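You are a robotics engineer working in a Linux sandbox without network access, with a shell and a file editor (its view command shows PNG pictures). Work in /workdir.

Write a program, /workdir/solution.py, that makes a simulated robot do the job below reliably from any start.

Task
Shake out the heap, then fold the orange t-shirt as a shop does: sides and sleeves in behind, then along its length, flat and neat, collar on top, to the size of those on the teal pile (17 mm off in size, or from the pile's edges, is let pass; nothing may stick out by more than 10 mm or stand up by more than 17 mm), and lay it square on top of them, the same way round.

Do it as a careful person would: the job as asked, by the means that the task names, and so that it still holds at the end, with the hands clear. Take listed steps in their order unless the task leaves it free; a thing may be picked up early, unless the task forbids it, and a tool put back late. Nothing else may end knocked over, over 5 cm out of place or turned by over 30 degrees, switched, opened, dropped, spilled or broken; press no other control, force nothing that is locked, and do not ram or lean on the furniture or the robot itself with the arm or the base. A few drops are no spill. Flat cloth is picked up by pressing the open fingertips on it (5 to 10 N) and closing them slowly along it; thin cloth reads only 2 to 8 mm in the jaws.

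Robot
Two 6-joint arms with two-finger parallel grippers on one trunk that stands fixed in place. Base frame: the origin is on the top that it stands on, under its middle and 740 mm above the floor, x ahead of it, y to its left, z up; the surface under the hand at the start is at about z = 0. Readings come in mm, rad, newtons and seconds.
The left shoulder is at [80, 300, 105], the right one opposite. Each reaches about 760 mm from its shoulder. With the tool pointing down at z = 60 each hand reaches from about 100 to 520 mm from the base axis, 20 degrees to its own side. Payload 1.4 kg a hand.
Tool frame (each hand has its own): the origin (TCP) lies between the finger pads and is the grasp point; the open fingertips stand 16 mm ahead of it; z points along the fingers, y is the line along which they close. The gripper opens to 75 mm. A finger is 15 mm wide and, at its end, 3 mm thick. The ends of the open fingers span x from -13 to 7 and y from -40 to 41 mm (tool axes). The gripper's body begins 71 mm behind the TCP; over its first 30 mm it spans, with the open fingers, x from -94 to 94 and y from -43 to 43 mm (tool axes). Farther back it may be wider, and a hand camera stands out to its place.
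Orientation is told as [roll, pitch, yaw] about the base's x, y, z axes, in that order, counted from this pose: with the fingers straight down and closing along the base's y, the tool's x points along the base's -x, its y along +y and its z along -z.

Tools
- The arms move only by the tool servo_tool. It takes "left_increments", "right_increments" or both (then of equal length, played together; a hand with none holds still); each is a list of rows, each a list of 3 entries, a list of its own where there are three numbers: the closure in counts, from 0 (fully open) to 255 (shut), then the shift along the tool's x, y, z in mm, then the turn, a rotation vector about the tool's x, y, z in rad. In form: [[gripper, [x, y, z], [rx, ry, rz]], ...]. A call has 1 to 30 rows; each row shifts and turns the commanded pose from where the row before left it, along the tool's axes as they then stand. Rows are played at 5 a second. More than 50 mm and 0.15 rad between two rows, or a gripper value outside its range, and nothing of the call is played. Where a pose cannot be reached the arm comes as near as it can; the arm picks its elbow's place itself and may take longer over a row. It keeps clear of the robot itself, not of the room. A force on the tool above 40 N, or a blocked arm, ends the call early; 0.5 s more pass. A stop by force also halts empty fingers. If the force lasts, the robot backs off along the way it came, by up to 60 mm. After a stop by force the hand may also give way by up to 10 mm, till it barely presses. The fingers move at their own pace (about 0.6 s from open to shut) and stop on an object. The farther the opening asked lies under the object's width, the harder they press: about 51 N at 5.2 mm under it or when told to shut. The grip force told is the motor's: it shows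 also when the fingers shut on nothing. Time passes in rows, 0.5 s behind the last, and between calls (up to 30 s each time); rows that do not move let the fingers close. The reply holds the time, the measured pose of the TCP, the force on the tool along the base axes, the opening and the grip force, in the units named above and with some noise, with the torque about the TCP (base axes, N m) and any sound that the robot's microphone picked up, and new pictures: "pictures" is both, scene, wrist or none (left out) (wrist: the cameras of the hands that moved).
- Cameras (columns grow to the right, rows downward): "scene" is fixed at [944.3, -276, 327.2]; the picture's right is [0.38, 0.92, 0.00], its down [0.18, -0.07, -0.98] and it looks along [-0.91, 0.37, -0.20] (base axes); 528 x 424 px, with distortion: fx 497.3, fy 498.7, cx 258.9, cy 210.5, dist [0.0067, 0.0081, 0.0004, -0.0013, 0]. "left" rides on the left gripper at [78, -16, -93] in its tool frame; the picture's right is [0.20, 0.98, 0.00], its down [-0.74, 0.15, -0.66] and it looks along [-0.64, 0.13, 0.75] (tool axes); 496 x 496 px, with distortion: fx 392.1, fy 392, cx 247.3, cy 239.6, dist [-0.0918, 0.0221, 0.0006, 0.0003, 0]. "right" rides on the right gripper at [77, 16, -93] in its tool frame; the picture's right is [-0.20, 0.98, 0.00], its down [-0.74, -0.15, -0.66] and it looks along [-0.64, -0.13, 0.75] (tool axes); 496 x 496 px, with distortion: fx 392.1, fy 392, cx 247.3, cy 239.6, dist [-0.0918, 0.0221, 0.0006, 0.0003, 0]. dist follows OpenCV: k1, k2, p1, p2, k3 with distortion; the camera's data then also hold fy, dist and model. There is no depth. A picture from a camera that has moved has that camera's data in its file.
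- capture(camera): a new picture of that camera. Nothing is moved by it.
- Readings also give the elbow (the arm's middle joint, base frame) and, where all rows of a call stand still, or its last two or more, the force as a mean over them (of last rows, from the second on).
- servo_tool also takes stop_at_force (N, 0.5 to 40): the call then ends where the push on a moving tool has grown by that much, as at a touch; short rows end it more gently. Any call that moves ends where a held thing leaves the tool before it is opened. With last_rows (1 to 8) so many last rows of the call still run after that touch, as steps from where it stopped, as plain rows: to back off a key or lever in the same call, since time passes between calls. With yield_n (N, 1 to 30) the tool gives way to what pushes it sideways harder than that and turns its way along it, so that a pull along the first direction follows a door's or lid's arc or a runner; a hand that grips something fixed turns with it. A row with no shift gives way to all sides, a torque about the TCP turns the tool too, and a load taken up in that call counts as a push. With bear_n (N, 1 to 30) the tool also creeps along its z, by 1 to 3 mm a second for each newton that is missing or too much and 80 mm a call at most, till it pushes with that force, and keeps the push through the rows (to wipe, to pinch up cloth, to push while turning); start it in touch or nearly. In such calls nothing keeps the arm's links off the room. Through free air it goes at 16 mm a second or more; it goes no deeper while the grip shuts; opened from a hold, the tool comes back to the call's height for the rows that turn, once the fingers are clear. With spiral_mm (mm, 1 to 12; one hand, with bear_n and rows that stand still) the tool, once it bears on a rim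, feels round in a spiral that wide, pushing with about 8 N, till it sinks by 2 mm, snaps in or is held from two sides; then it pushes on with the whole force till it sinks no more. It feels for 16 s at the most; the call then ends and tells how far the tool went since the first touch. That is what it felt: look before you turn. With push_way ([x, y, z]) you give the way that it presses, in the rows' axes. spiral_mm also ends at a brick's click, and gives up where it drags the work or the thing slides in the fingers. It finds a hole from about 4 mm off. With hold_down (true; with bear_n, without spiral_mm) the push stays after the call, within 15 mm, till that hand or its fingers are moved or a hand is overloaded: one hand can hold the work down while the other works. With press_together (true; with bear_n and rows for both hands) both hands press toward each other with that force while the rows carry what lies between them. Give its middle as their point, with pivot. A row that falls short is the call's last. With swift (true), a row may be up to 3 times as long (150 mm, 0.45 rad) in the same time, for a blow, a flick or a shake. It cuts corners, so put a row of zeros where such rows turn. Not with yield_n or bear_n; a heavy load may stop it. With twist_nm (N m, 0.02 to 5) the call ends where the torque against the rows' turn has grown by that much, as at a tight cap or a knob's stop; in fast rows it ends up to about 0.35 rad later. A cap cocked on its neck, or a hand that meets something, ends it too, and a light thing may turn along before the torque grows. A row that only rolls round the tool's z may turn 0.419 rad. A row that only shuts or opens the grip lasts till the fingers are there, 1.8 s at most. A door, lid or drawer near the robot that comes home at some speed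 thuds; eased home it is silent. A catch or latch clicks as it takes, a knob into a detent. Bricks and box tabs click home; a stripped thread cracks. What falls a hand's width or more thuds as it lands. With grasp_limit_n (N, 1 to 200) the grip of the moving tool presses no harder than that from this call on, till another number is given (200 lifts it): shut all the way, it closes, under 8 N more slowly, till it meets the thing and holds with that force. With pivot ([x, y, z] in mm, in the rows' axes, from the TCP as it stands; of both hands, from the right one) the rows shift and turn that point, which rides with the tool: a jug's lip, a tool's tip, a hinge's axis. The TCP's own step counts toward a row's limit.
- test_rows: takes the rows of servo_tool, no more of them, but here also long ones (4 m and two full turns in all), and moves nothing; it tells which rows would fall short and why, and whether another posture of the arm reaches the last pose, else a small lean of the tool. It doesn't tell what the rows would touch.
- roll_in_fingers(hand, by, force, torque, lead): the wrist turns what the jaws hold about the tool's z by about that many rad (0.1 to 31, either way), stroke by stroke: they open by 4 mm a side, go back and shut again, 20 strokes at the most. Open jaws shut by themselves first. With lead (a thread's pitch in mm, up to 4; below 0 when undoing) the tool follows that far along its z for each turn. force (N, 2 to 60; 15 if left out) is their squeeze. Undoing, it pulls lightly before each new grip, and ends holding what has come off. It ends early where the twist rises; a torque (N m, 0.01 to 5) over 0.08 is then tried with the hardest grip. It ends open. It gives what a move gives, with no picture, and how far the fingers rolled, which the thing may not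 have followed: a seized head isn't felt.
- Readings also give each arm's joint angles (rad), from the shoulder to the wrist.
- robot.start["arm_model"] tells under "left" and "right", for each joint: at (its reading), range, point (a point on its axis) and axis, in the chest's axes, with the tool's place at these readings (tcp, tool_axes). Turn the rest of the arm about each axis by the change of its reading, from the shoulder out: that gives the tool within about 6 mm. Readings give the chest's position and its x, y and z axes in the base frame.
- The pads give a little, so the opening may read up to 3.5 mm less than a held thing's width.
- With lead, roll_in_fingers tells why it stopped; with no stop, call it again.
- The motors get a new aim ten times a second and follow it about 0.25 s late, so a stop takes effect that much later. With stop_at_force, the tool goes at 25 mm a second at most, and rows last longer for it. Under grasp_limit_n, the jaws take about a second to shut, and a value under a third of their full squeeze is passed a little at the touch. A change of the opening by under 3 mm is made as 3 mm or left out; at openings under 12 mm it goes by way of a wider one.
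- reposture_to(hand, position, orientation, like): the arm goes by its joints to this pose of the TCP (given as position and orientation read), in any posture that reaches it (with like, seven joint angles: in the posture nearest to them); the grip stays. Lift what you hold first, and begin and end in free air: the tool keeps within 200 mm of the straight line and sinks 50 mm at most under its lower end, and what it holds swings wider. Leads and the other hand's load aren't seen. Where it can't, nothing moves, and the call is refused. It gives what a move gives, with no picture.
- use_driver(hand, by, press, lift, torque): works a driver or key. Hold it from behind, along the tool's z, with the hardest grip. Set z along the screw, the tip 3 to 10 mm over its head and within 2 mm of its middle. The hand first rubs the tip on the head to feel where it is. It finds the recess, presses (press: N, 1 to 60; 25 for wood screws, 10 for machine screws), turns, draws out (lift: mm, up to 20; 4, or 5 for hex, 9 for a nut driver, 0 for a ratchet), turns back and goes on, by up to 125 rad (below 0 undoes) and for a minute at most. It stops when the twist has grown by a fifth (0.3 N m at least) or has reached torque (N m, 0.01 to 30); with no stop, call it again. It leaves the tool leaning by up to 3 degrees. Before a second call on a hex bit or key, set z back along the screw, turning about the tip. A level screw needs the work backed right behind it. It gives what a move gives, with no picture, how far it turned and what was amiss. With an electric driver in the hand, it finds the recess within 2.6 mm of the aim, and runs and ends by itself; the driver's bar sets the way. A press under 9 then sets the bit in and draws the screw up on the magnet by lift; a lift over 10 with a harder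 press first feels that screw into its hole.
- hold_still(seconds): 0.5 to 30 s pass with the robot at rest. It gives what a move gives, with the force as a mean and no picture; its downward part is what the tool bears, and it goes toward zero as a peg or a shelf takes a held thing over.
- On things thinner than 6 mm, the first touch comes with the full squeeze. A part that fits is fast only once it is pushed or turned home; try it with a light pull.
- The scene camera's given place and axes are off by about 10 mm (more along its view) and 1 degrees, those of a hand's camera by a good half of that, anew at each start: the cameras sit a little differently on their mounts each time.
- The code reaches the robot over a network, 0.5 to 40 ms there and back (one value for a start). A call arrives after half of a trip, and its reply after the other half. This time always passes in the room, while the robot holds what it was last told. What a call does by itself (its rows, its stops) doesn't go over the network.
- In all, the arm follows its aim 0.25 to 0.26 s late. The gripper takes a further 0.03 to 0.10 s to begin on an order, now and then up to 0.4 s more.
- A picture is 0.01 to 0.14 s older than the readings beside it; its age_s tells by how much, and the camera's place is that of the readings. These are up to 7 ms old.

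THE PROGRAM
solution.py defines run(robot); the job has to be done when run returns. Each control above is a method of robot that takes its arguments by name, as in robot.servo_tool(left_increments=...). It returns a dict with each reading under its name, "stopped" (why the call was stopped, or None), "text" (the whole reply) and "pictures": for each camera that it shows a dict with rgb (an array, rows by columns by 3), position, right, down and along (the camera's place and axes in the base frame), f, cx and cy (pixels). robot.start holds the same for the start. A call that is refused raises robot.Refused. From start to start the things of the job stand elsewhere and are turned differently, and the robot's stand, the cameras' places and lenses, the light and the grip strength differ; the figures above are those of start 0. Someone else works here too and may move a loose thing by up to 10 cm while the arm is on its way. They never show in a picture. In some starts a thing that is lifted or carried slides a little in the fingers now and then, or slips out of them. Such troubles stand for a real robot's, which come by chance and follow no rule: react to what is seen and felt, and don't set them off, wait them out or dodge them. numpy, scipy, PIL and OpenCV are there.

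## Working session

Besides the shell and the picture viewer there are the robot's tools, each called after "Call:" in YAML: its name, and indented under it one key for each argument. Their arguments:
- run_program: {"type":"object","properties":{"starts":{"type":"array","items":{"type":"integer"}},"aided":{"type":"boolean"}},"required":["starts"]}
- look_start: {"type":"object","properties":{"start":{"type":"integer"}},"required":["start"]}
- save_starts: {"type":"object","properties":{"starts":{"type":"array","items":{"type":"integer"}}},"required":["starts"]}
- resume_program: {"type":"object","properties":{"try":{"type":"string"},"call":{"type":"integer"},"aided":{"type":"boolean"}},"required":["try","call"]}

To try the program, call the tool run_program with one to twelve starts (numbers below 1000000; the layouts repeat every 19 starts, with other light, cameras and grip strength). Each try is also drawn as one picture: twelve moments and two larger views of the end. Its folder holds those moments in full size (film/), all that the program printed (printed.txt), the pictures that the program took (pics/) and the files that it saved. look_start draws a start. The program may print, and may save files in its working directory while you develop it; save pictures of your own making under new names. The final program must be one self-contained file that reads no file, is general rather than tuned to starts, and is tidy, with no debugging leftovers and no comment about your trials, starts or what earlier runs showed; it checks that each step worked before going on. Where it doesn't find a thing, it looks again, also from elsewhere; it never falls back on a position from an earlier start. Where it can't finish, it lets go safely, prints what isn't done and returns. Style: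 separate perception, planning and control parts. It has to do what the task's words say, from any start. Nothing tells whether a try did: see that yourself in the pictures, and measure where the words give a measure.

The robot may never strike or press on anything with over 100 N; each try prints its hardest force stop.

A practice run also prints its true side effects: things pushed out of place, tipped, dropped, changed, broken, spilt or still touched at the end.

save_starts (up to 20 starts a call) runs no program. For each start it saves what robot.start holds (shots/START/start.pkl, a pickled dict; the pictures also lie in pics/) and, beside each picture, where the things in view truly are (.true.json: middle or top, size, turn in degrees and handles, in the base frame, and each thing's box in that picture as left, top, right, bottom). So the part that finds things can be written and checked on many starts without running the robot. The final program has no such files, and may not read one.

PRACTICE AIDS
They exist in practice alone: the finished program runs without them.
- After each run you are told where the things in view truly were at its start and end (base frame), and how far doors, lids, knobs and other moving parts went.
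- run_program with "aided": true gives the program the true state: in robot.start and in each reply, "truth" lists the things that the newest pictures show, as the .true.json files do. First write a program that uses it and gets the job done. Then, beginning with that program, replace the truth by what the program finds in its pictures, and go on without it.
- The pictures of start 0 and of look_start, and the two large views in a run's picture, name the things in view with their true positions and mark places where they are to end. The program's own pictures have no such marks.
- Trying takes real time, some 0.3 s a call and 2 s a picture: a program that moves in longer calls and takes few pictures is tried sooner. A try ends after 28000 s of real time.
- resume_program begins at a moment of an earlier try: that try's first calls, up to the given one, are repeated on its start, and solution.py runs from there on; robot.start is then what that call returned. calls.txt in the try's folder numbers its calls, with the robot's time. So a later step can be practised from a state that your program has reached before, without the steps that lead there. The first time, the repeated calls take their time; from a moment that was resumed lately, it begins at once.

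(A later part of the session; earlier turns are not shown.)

View /workdir/tmp.png

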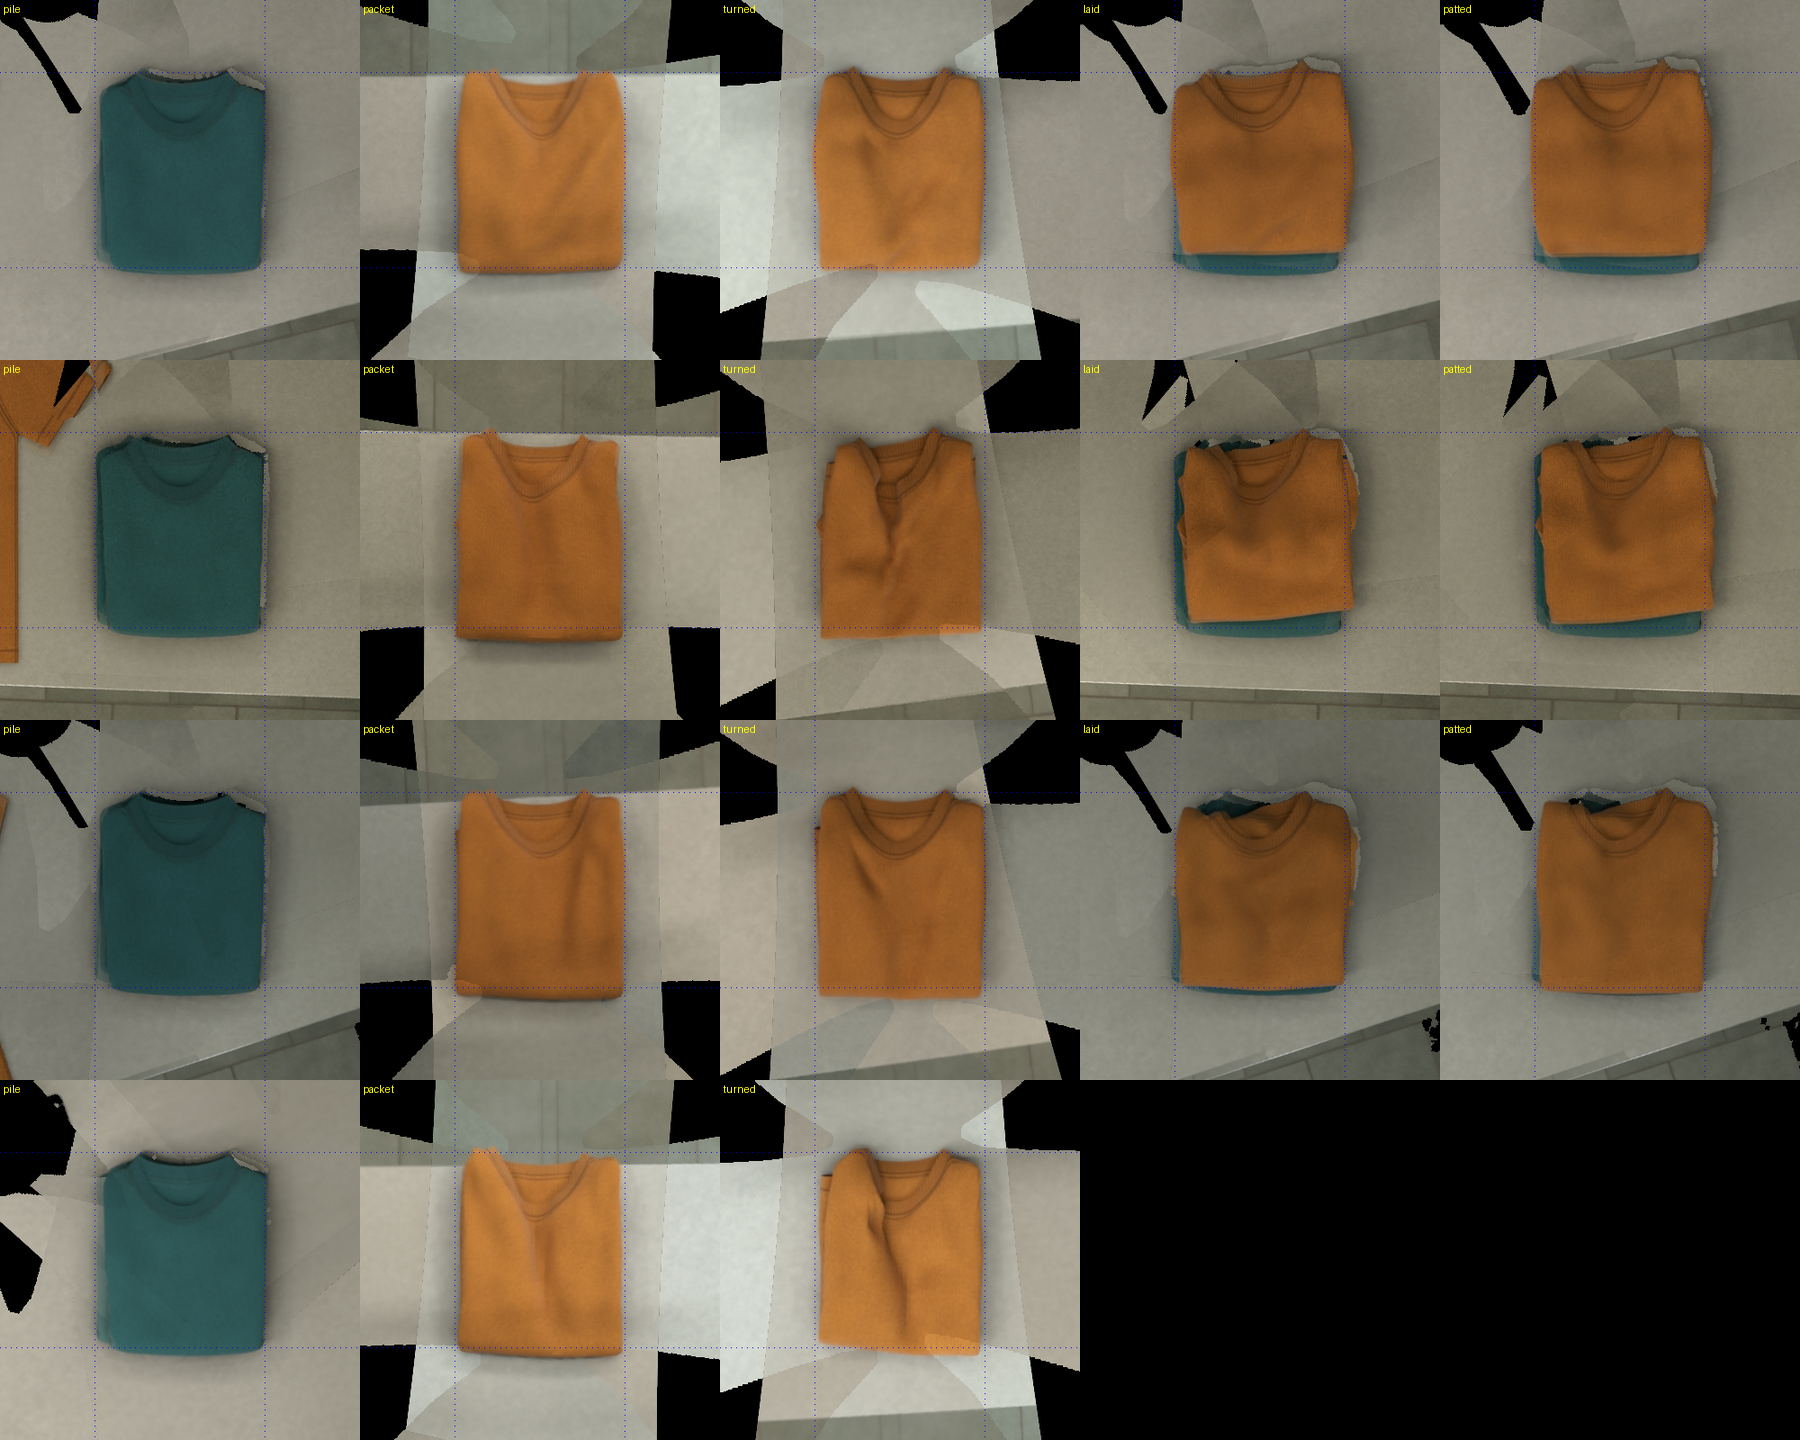

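```bash
cd /workdir && wc -l src/*.py dev/e24.py && cat dev/mk.sh && cat src/a_head.py src/b_percept.py
```

```text
  155 src/a_head.py
  181 src/b2_plan.py
  201 src/b3_moves.py
  302 src/b_percept.py
  162 src/c_control.py
   40 src/d_survey.py
  140 src/e_skills.py
   81 src/x_dev.py
   94 dev/e24.py
 1356 total
#!/bin/bash
cd /workdir; cat src/a_head.py src/b_percept.py src/b2_plan.py src/b3_moves.py src/c_control.py src/d_survey.py src/e_skills.py src/x_dev.py "$@" > solution.py; python3 -m py_compile solution.py; date
"""Fold the orange t-shirt as a shop does and lay it on the teal pile."""
import itertools
from dataclasses import dataclass, replace

import cv2
import numpy as np
from scipy.spatial.transform import Rotation

HANDS = ("left", "right")
UP = np.array([0.0, 0.0, 1.0])
TOOL_DOWN = np.diag([-1.0, 1.0, -1.0])
TIP = np.array([0.0, 0.0, 16.0])        # the point between the fingertips, tool axes
FULL_OPEN = 75.0


class Trouble(Exception):
    """A step that could not be done."""


# ---------------------------------------------------------------- geometry

def cross(a, b):
    return np.stack([a[..., 1] * b[..., 2] - a[..., 2] * b[..., 1],
                     a[..., 2] * b[..., 0] - a[..., 0] * b[..., 2],
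                     a[..., 0] * b[..., 1] - a[..., 1] * b[..., 0]], -1)


def turn(vector):
    """Rotation matrix of a rotation vector."""
    return cv2.Rodrigues(np.asarray(vector, float))[0]


def turn_between(first, second):
    """Rotation vector, in the outer frame, that takes one orientation to another."""
    return Rotation.from_matrix(second @ first.T).as_rotvec()


def unit(vector):
    return np.asarray(vector, float) / np.linalg.norm(vector)


def heading(angle):
    return np.array([np.cos(angle), np.sin(angle)])


def bearing(vector):
    return float(np.arctan2(vector[1], vector[0]))


def wrap(angle):
    return (angle + np.pi) % (2 * np.pi) - np.pi


def lifted(point, z):
    return np.array([point[0], point[1], z], float)


@dataclass
class Frame:
    """A frame on the table. For a shirt, u runs from the collar to the hem and v across."""
    origin: np.ndarray
    angle: float

    @property
    def axes(self):
        return np.array([heading(self.angle), heading(self.angle + np.pi / 2)])

    def world(self, uv):
        return np.asarray(uv, float) @ self.axes + self.origin

    def local(self, xy):
        return (np.asarray(xy, float)[..., :2] - self.origin) @ self.axes.T


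def nearest_edge(points, polygon):
    """For each point: distance outside the nearest edge's line, its normal, and the plain distance."""
    along = np.roll(polygon, -1, 0) - polygon
    offset = points[:, None] - polygon
    share = np.clip((offset * along).sum(2) / (along * along).sum(1), 0, 1)
    offset = offset - share[..., None] * along
    distance = np.linalg.norm(offset, axis=2)
    row, edge = np.arange(len(points)), distance.argmin(1)
    normal = np.c_[along[edge, 1], -along[edge, 0]]
    normal /= np.linalg.norm(normal, axis=1)[:, None]
    return (offset[row, edge] * normal).sum(1), normal, distance[row, edge]


class Arm:
    """Kinematics of one arm, as its motors read it and as it truly stands.

    The errors are: joint offsets (6), the camera's shift and turn on its mount (6),
    the foot's shift (3) and tilt (2), and the gains of the first four joints (4).
    """
    JOINTS = [0, 1, 3, 4, 5, 6]
    SPREAD = np.r_[0.015, 0.015, 0.02, 0.05, 0.04, 0.06, 4, 4, 7, [0.012] * 3, [25] * 3, [0.005] * 2, [0.005] * 4]
    FLEX = np.array([0, 0.0010, 0.0025, 0.0035, 0.005, 0.007])     # rad for each N m of weight
    MASSES = np.array([1.2, 1.0, 1.3])
    STIFFNESS = np.array([80.0, 80, 80, 10, 10, 10])               # N m for each rad

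    def __init__(self, model, chest):
        self.home = np.array(model["at"])[self.JOINTS]
        self.limits = np.array(model["range"])[self.JOINTS]
        self.limits[1, 0] = -0.7            # the elbow stays off what is behind the robot
        self.points = np.array(model["point"])[self.JOINTS] + chest
        self.axes = np.array([unit(model["axis"][j]) for j in self.JOINTS])
        self.tcp = np.array(model["tcp"]) + chest
        self.tool = Rotation.from_matrix(np.array(model["tool_axes"]).T).as_matrix()
        self.foot = self.points[0, :2]
        self.errors = np.zeros(len(self.SPREAD))

    def chain(self, q):
        """TCP, tool axes, joint points and joint axes by the motors' readings."""
        rotation, shift, points, axes = np.eye(3), np.zeros(3), [], []
        for point, axis, angle in zip(self.points, self.axes, q - self.home):
            points.append(rotation @ point + shift)
            axes.append(rotation @ axis)
            rotation = rotation @ turn(axis * angle)
            shift = points[-1] - rotation @ point
        return rotation @ self.tcp + shift, rotation @ self.tool, np.array(points), np.array(axes)

    def posture(self, q, chain=None):
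        """All that the errors' effect depends on at these readings."""
        tcp, _, points, axes = chain or self.chain(q)
        centres = np.array([points[1] + points[2], points[2] + points[3], points[4] + tcp]) / 2
        borne = np.arange(6)[:, None] <= np.array([1, 2, 5])
        lever = (cross(centres - points[:, None], -0.0098 * UP) * axes[:, None]).sum(2)
        return q, points, axes, (lever * borne) @ self.MASSES

    def correction(self, posture, errors=None):
        """Rotation and shift that take the hand from where it is read to where it is."""
        errors = self.errors if errors is None else errors
        q, points, axes, torque = posture
        slip = errors[:6] + self.FLEX * torque + np.r_[errors[17:21], 0, 0] * (q - self.home)
        rotation = turn([errors[15], errors[16], 0])
        shift = points[0] - rotation @ points[0] + errors[12:15]
        for point, axis, angle in zip(points, axes, slip):
            fixed = rotation @ point + shift
            rotation = rotation @ turn(axis * angle)
            shift = fixed - rotation @ point
        return rotation, shift

    def true_pose(self, q):
        """Where the fingertips are, and the tool's axes."""
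        tcp, tool, _, _ = chain = self.chain(q)
        rotation, shift = self.correction(self.posture(q, chain))
        return rotation @ (tcp + tool @ TIP) + shift, rotation @ tool

    def pressing(self, q, newtons):
        """Readings to ask for so that the soft joints, held at q, push the fingertips down with this force."""
        tcp, tool, points, axes = self.chain(q)
        return q + cross(axes, tcp + tool @ TIP - points) @ (-newtons * UP) / 1000 / self.STIFFNESS

    def seed(self, tip, roll):
        """Readings from which the solver finds the usual posture for this place."""
        return np.array([bearing(tip[:2] - self.foot) * self.axes[0, 2], 0.3, 1.7, 0.9, 1.57, np.clip(roll, -3, 3)])
# ---------------------------------------------------------------- perception

# Half of the garment's pattern in its own frame, from the hem's corner to the back of the neck.
PATTERN = np.array([[434.5, 166.5], [168, 166.5], [186, 204], [97, 261], [84, 252],
                    [33, 162], [-5, 67.5], [-16.5, 54.5], [-5.5, 33]])
OUTLINE = np.vstack([PATTERN, [[0, 0]], PATTERN[::-1] * [1, -1]])
CLOTH_Z = 3.0
SEEN_TIPS = np.array([[3.5, -40.5, 18.0], [3.5, 40.5, 18.0]])    # the open tips' corners, tool axes
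HIDDEN, TABLE, ORANGE, TEAL = range(4)


def grown(mask, pixels):
    return cv2.dilate(mask.astype(np.uint8), np.ones((2 * pixels + 1,) * 2, np.uint8)) > 0


def cleaned(mask, pixels):
    return cv2.morphologyEx(mask.astype(np.uint8), cv2.MORPH_OPEN, np.ones((pixels, pixels), np.uint8)) > 0


def largest_patch(mask):
    """The largest patch of a mask, its holes filled."""
    contours, _ = cv2.findContours(np.uint8(cleaned(mask, 3)), cv2.RETR_EXTERNAL, cv2.CHAIN_APPROX_NONE)
    patch = np.zeros(mask.shape, np.uint8)
    if contours:
        cv2.drawContours(patch, [max(contours, key=cv2.contourArea)], -1, 1, -1)
    return patch > 0


def classify(rgb):
    """Label each pixel by its colour; the robot's dark parts hide what lies behind them."""
    image = cv2.GaussianBlur(rgb.astype(np.float32), (0, 0), 0.8)
    red, green, blue = np.moveaxis(image, 2, 0)
    total = image.sum(2) + 15
    orange = cleaned(((red - blue) / total > 0.24) & (red > 55), 3)
    teal = cleaned((np.minimum(green, blue + 6) - red) / total > 0.12, 3)
    dark = cleaned((image.max(2) < 75) & ~orange & ~teal, 5)
    labels = np.full(red.shape, TABLE, np.uint8)
    labels[dark] = HIDDEN
    labels[teal] = TEAL
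    labels[orange] = ORANGE
    return labels


class View:
    """One picture, and the way between its pixels and the room."""

    def __init__(self, picture, arm=None, q=None):
        self.rgb, self.arm = picture["rgb"], arm
        self.lens = np.array([[picture["f"], 0, picture["cx"]], [0, picture["fy"], picture["cy"]], [0, 0, 1]])
        self.distortion = np.array(picture["dist"], float)
        axes = np.c_[picture["right"], picture["down"], picture["along"]]
        self.given = np.array(picture["position"], float), Rotation.from_matrix(axes).as_matrix()
        self.posture = arm.posture(q) if arm else None
        self.labels = classify(self.rgb)

    def on_mount(self, errors):
        place, axes = self.given
        return place + axes @ errors[6:9], axes @ turn(errors[9:12])

    def camera(self, errors=None):
        """The camera's place and axes, with the arm's errors taken out."""
        if self.arm is None:
            return self.given
        errors = self.arm.errors if errors is None else errors
        rotation, shift = self.arm.correction(self.posture, errors)
        place, axes = self.on_mount(errors)
        return rotation @ place + shift, rotation @ axes

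    def rays(self, pixels):
        flat = cv2.undistortPoints(np.float64(pixels).reshape(-1, 1, 2), self.lens, self.distortion)
        return np.c_[flat.reshape(-1, 2), np.ones(len(pixels))]

    def ground(self, pixels, z):
        place, axes = self.camera()
        rays = self.rays(pixels) @ axes.T
        return place[:2] + rays[:, :2] * (z - place[2]) / np.minimum(rays[:, 2:], -0.02)

    def pixels(self, points):
        """Where points of the room show; those out of the lens's field fall far outside."""
        place, axes = self.camera()
        local = (points - place) @ axes
        flat = local[..., :2] / np.maximum(local[..., 2:], 1.0)
        square = np.minimum((flat * flat).sum(-1, keepdims=True), 1.5)
        flat = flat * (1 + self.distortion[0] * square + self.distortion[1] * square * square)
        flat[local[..., 2] < 1] = -9
        return np.float32(np.clip(flat, -9, 9) * self.lens[[0, 1], [0, 1]] + self.lens[:2, 2])

    def sample(self, image, points, smooth=False):
        return cv2.remap(image, self.pixels(points), None, cv2.INTER_LINEAR if smooth else cv2.INTER_NEAREST)

    def hide_links(self, joints, radius=60.0):
        """Blank what a chain of links may cover, but for cloth that plainly shows there."""
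        place, axes = self.camera()
        points = np.vstack([np.linspace(a, b, 12) for a, b in zip(joints, joints[1:])])
        cover = np.zeros_like(self.labels)
        for pixel, depth in zip(self.pixels(points), (points - place) @ axes[:, 2]):
            if depth > 40:
                cv2.circle(cover, (int(pixel[0]), int(pixel[1])), int(self.lens[0, 0] * radius / depth), 1, -1)
        self.labels[(cover > 0) & (self.labels == TABLE)] = HIDDEN

    def outline(self, label, step=4, beside=(TABLE,)):
        """Pixels on the edge of a thing, where only the given things lie beside it."""
        unsure = grown(~np.isin(self.labels, (label, *beside)), 6)
        unsure[:3] = unsure[-3:] = unsure[:, :3] = unsure[:, -3:] = True
        contours, _ = cv2.findContours(np.uint8(self.labels == label), cv2.RETR_EXTERNAL, cv2.CHAIN_APPROX_NONE)
        pixels = np.vstack([np.zeros((0, 2), int)] + [c[::step, 0] for c in contours if cv2.contourArea(c) > 600])
        return pixels[~unsure[pixels[:, 1], pixels[:, 0]]]


def find_fingers(views):
    """The open gripper's mask in a hand's pictures: it is dark in all of them. Also its two tips."""
    bright = np.percentile([cv2.GaussianBlur(v.rgb, (0, 0), 1).max(2) for v in views], 85, axis=0)
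    count, parts, stats, _ = cv2.connectedComponentsWithStats(np.uint8(bright < 0.6 * np.median(bright[:130])))
    low = stats[:, cv2.CC_STAT_TOP] + stats[:, cv2.CC_STAT_HEIGHT] > 0.85 * len(bright)
    mask = np.isin(parts, [k for k in range(1, count) if low[k] and stats[k, cv2.CC_STAT_AREA] > 3000])
    tips = []
    for first, last in ((60, 250), (280, 440)):
        rows, columns = np.nonzero(mask[:, first:last])
        if len(rows) == 0:
            return mask, None
        tips.append([first + columns[rows <= rows.min() + 3].mean(), rows.min()])
    return mask, np.array(tips)


class TopView:
    """The table seen from above, put together from several views for a plane at height z."""

    def __init__(self, views, frame, u_range, v_range, z, cell=2.0):
        self.frame, self.cell = frame, cell
        self.u, self.v = np.arange(*u_range, cell), np.arange(*v_range, cell)
        self.uv = np.stack(np.meshgrid(self.u, self.v, indexing="ij"), -1)
        points = np.dstack([frame.world(self.uv), np.full(self.uv.shape[:2], z)])
        votes = np.zeros((4, *self.uv.shape[:2]))
        colour = np.zeros(points.shape)
        for view in views:
            labels = view.sample(view.labels, points)
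            ray = points - view.camera()[0]
            weight = (labels != HIDDEN) * (ray[..., 2] ** 2 / (ray * ray).sum(2)) ** 8
            colour += weight[..., None] * view.sample(view.rgb, points, smooth=True)
            for label in (TABLE, ORANGE, TEAL):
                votes[label] += weight * (labels == label)
        self.labels = votes.argmax(0)
        self.rgb = np.uint8(colour / np.maximum(votes.sum(0), 1e-30)[..., None])

    def blob(self, label):
        return largest_patch(self.labels == label)


def footprint(views, frame, label, heights, reach=(200, 180), cell=1.5):
    """The points of the frame that a thing covers: at one of these heights, no view sees past it there."""
    uv = np.stack(np.meshgrid(*(np.arange(-half, half, cell) for half in reach), indexing="ij"), -1)
    covered = np.zeros(uv.shape[:2], bool)
    for z in heights:
        points = np.dstack([frame.world(uv), np.full(covered.shape, z)])
        labels = np.array([view.sample(view.labels, points) for view in views])
        covered |= (labels == label).any(0) & ((labels == label) | (labels == HIDDEN)).all(0)
    return uv[largest_patch(covered)]


def whole_table(views, z):
    return TopView(views, Frame(np.zeros(2), 0.0), (-50, 900), (-850, 850), z, cell=5.0)


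def match_pattern(top):
    """The frame in which the flat shirt's pattern best covers the orange, and the share that agrees."""
    blob = top.blob(ORANGE)
    if blob.sum() * top.cell ** 2 < 20000:
        return None, 0.0
    score = np.float32(blob) - np.float32((top.labels != HIDDEN) & ~blob)
    half = int(330 / top.cell)
    score = np.pad(score, half)
    middle, best = np.array([210.0, 0.0]), (-np.inf, None)
    for angle in np.radians(np.arange(-180, 180, 4)):
        shape = np.zeros((2 * half + 1,) * 2, np.float32)
        corners = Frame(np.zeros(2), angle).world(OUTLINE - middle) / top.cell + half
        cv2.fillPoly(shape, [np.int32(np.round(corners[:, ::-1]))], 1.0)
        _, value, _, (column, row) = cv2.minMaxLoc(cv2.matchTemplate(score, shape, cv2.TM_CCORR))
        if value > best[0]:
            centre = top.frame.world(top.uv[row, column])
            best = value, Frame(centre - middle[0] * heading(angle), angle)
    return best[1], best[0] / blob.sum()


def slopes(function, values, indices=None):
    """Jacobian by small steps."""
    base = function(values)
    result = np.zeros((len(base), len(values)))
    for k in range(len(values)) if indices is None else indices:
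        result[:, k] = (function(values + 1e-5 * (np.arange(len(values)) == k)) - base) / 1e-5
    return base, result


def calibrate(arms, views, tips, shirt):
    """Fit both arms' errors and the shirt's frame so that all views show the flat shirt's pattern.

    The fingertips in the pictures tie each camera to its hand, and the hands are true at their
    start pose. Returns the shirt's frame and the median misfit in mm.
    """
    size = len(Arm.SPREAD)
    spread = np.r_[Arm.SPREAD, Arm.SPREAD, 100, 100, 1]
    state = np.r_[arms["left"].errors, arms["right"].errors, shirt.origin, shirt.angle]
    span = {hand: slice(k * size, (k + 1) * size) for k, hand in enumerate(HANDS)}
    edges = [(hand, view, view.outline(ORANGE)) for hand in HANDS for view in views if view.arm is arms[hand]]
    edges = [(hand, view, view.rays(pixels)) for hand, view, pixels in edges if len(pixels) > 10]
    misfit = [np.array([np.inf])]
    for round_ in range(14 if edges else 0):
        normal, gradient = np.diag(spread ** -2.0), np.r_[state[:-3], 0, 0, 0] / spread ** 2
        shirt, misfit = Frame(state[-3:-1], state[-1]), []

        def add(hand, residual, by_errors, weight=1.0, by_shirt=0.0):
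            jacobian = np.zeros((len(residual), len(state)))
            jacobian[:, span[hand]], jacobian[:, -3:] = by_errors, by_shirt
            normal[:] += (jacobian.T * weight) @ jacobian
            gradient[:] += jacobian.T @ (weight * residual)

        for hand, view, rays in edges:
            place, axes = view.camera(state[span[hand]])

            def twist(errors):
                moved, turned = view.camera(errors)
                return np.r_[(turned @ axes.T)[[2, 0, 1], [1, 2, 0]], moved]

            rays = rays @ axes.T
            depth = (CLOTH_Z - place[2]) / np.minimum(rays[:, 2], -0.05)
            reach = rays * depth[:, None]
            uv = shirt.local(reach + place)
            residual, outward, distance = nearest_edge(uv, OUTLINE)
            across = outward @ shirt.axes
            pull = np.c_[across, -(across * rays[:, :2]).sum(1) / np.minimum(rays[:, 2], -0.05)]
            noise = np.hypot(0.7, depth / view.lens[0, 0] * np.linalg.norm(pull, axis=1))
            weight = min(1, 25 / len(rays)) / (noise ** 2 + (distance / max(1.5, 20 * 0.6 ** round_)) ** 2)
            add(hand, residual, np.c_[cross(reach, pull), pull] @ slopes(twist, state[span[hand]])[1], weight,
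                np.c_[-across, outward[:, 0] * uv[:, 1] - outward[:, 1] * uv[:, 0]])
            misfit.append(distance)
        for hand, arm in arms.items():
            view = next(v for v in views if v.arm is arm)
            tcp, tool, _, _ = arm.chain(view.posture[0])

            def tip_misfit(errors):
                place, axes = view.on_mount(errors)
                local = (SEEN_TIPS @ tool.T + tcp - place) @ axes
                return (local / local[:, 2:] - view.rays(tips[hand]))[:, :2].ravel() * view.lens[0, 0] / 2

            def start_misfit(errors):
                rotation, shift = arm.correction(arm.posture(arm.home), errors)
                return (rotation @ arm.tcp + shift - arm.tcp) / 2

            add(hand, *slopes(start_misfit, state[span[hand]]))
            if tips[hand] is not None:
                add(hand, *slopes(tip_misfit, state[span[hand]], range(6, 12)))
        state = state - np.linalg.solve(normal, gradient)
    for hand in HANDS:
        arms[hand].errors = state[span[hand]]
    return Frame(state[-3:-1], state[-1]), float(np.median(np.concatenate(misfit)))



def find_part(views, frame, anchor, radius, search, swing, z=CLOTH_Z, cell=2.0):
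    """The frame in which the pattern round the anchor fits what shows near there, and the share that agrees."""
    around = Frame(frame.world(anchor), frame.angle)
    half, wide = int(radius / cell), int(search / cell)
    span = (-(half + wide) * cell, (half + wide + 0.5) * cell)
    top = TopView(views, around, span, span, z, cell)
    seen = np.float32(top.labels == ORANGE) - np.float32(np.isin(top.labels, (TABLE, TEAL)))
    offsets = top.uv[wide:-wide, wide:-wide]
    away = np.linalg.norm(top.uv[half:-half, half:-half], axis=2) / search
    best = -np.inf, frame, 0.0
    for angle in np.linspace(-swing, swing, 2 * int(swing / 0.04) + 1):
        corners = Frame(np.zeros(2), angle).world(OUTLINE - anchor) / cell + half
        inside = np.zeros(offsets.shape[:2], np.uint8)
        cv2.fillPoly(inside, [np.int32(np.round(corners[:, ::-1] * 16))], 1, shift=4)
        depth = cell * (cv2.distanceTransform(inside, cv2.DIST_L2, 3) + cv2.distanceTransform(1 - inside, cv2.DIST_L2, 3))
        shape = np.float32((2.0 * inside - 1) * np.exp(-depth / 12) * (np.linalg.norm(offsets, axis=2) < radius))
        agree = cv2.matchTemplate(seen, shape, cv2.TM_CCORR)
        known = cv2.matchTemplate(np.abs(seen), np.abs(shape), cv2.TM_CCORR)
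        score = (agree / np.abs(shape).sum() - 4 * (known - agree) / np.abs(shape).sum()
                 - 0.04 * away ** 2 - 0.02 * (angle / swing) ** 2)
        row, column = np.unravel_index(score.argmax(), score.shape)
        if score[row, column] > best[0]:
            turned = Frame(np.zeros(2), frame.angle + angle)
            place = around.world(top.uv[row + half, column + half]) - turned.world(anchor)
            best = score[row, column], Frame(place, turned.angle), agree[row, column] / np.abs(shape).sum()
    return best[1:]


def edge_points(views, z, label=ORANGE):
    """Where a thing's outline lies in the room, if it is at height z."""
    outlines = [(view, view.outline(label, 3)) for view in views]
    return np.vstack([np.zeros((0, 2))] + [view.ground(pixels, z) for view, pixels in outlines if len(pixels)])


def refit(views, frame, keep):
    """Follow the shirt by that part of its pattern for whose points keep holds."""
    points = edge_points(views, CLOTH_Z)
    for scale in (20, 12, 8, 5, 3, 2, 2):
        uv = frame.local(points)
        residual, outward, distance = nearest_edge(uv, OUTLINE)
        weight = keep(uv) / (1 + (distance / scale) ** 2) ** 2
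        slope = np.c_[outward, outward[:, 1] * uv[:, 0] - outward[:, 0] * uv[:, 1]]
        step = np.linalg.solve((slope.T * weight) @ slope + np.diag([1, 1, 1e4]), slope.T @ (weight * residual))
        frame = Frame(frame.world(step[:2]), frame.angle + step[2])
    return frame
```

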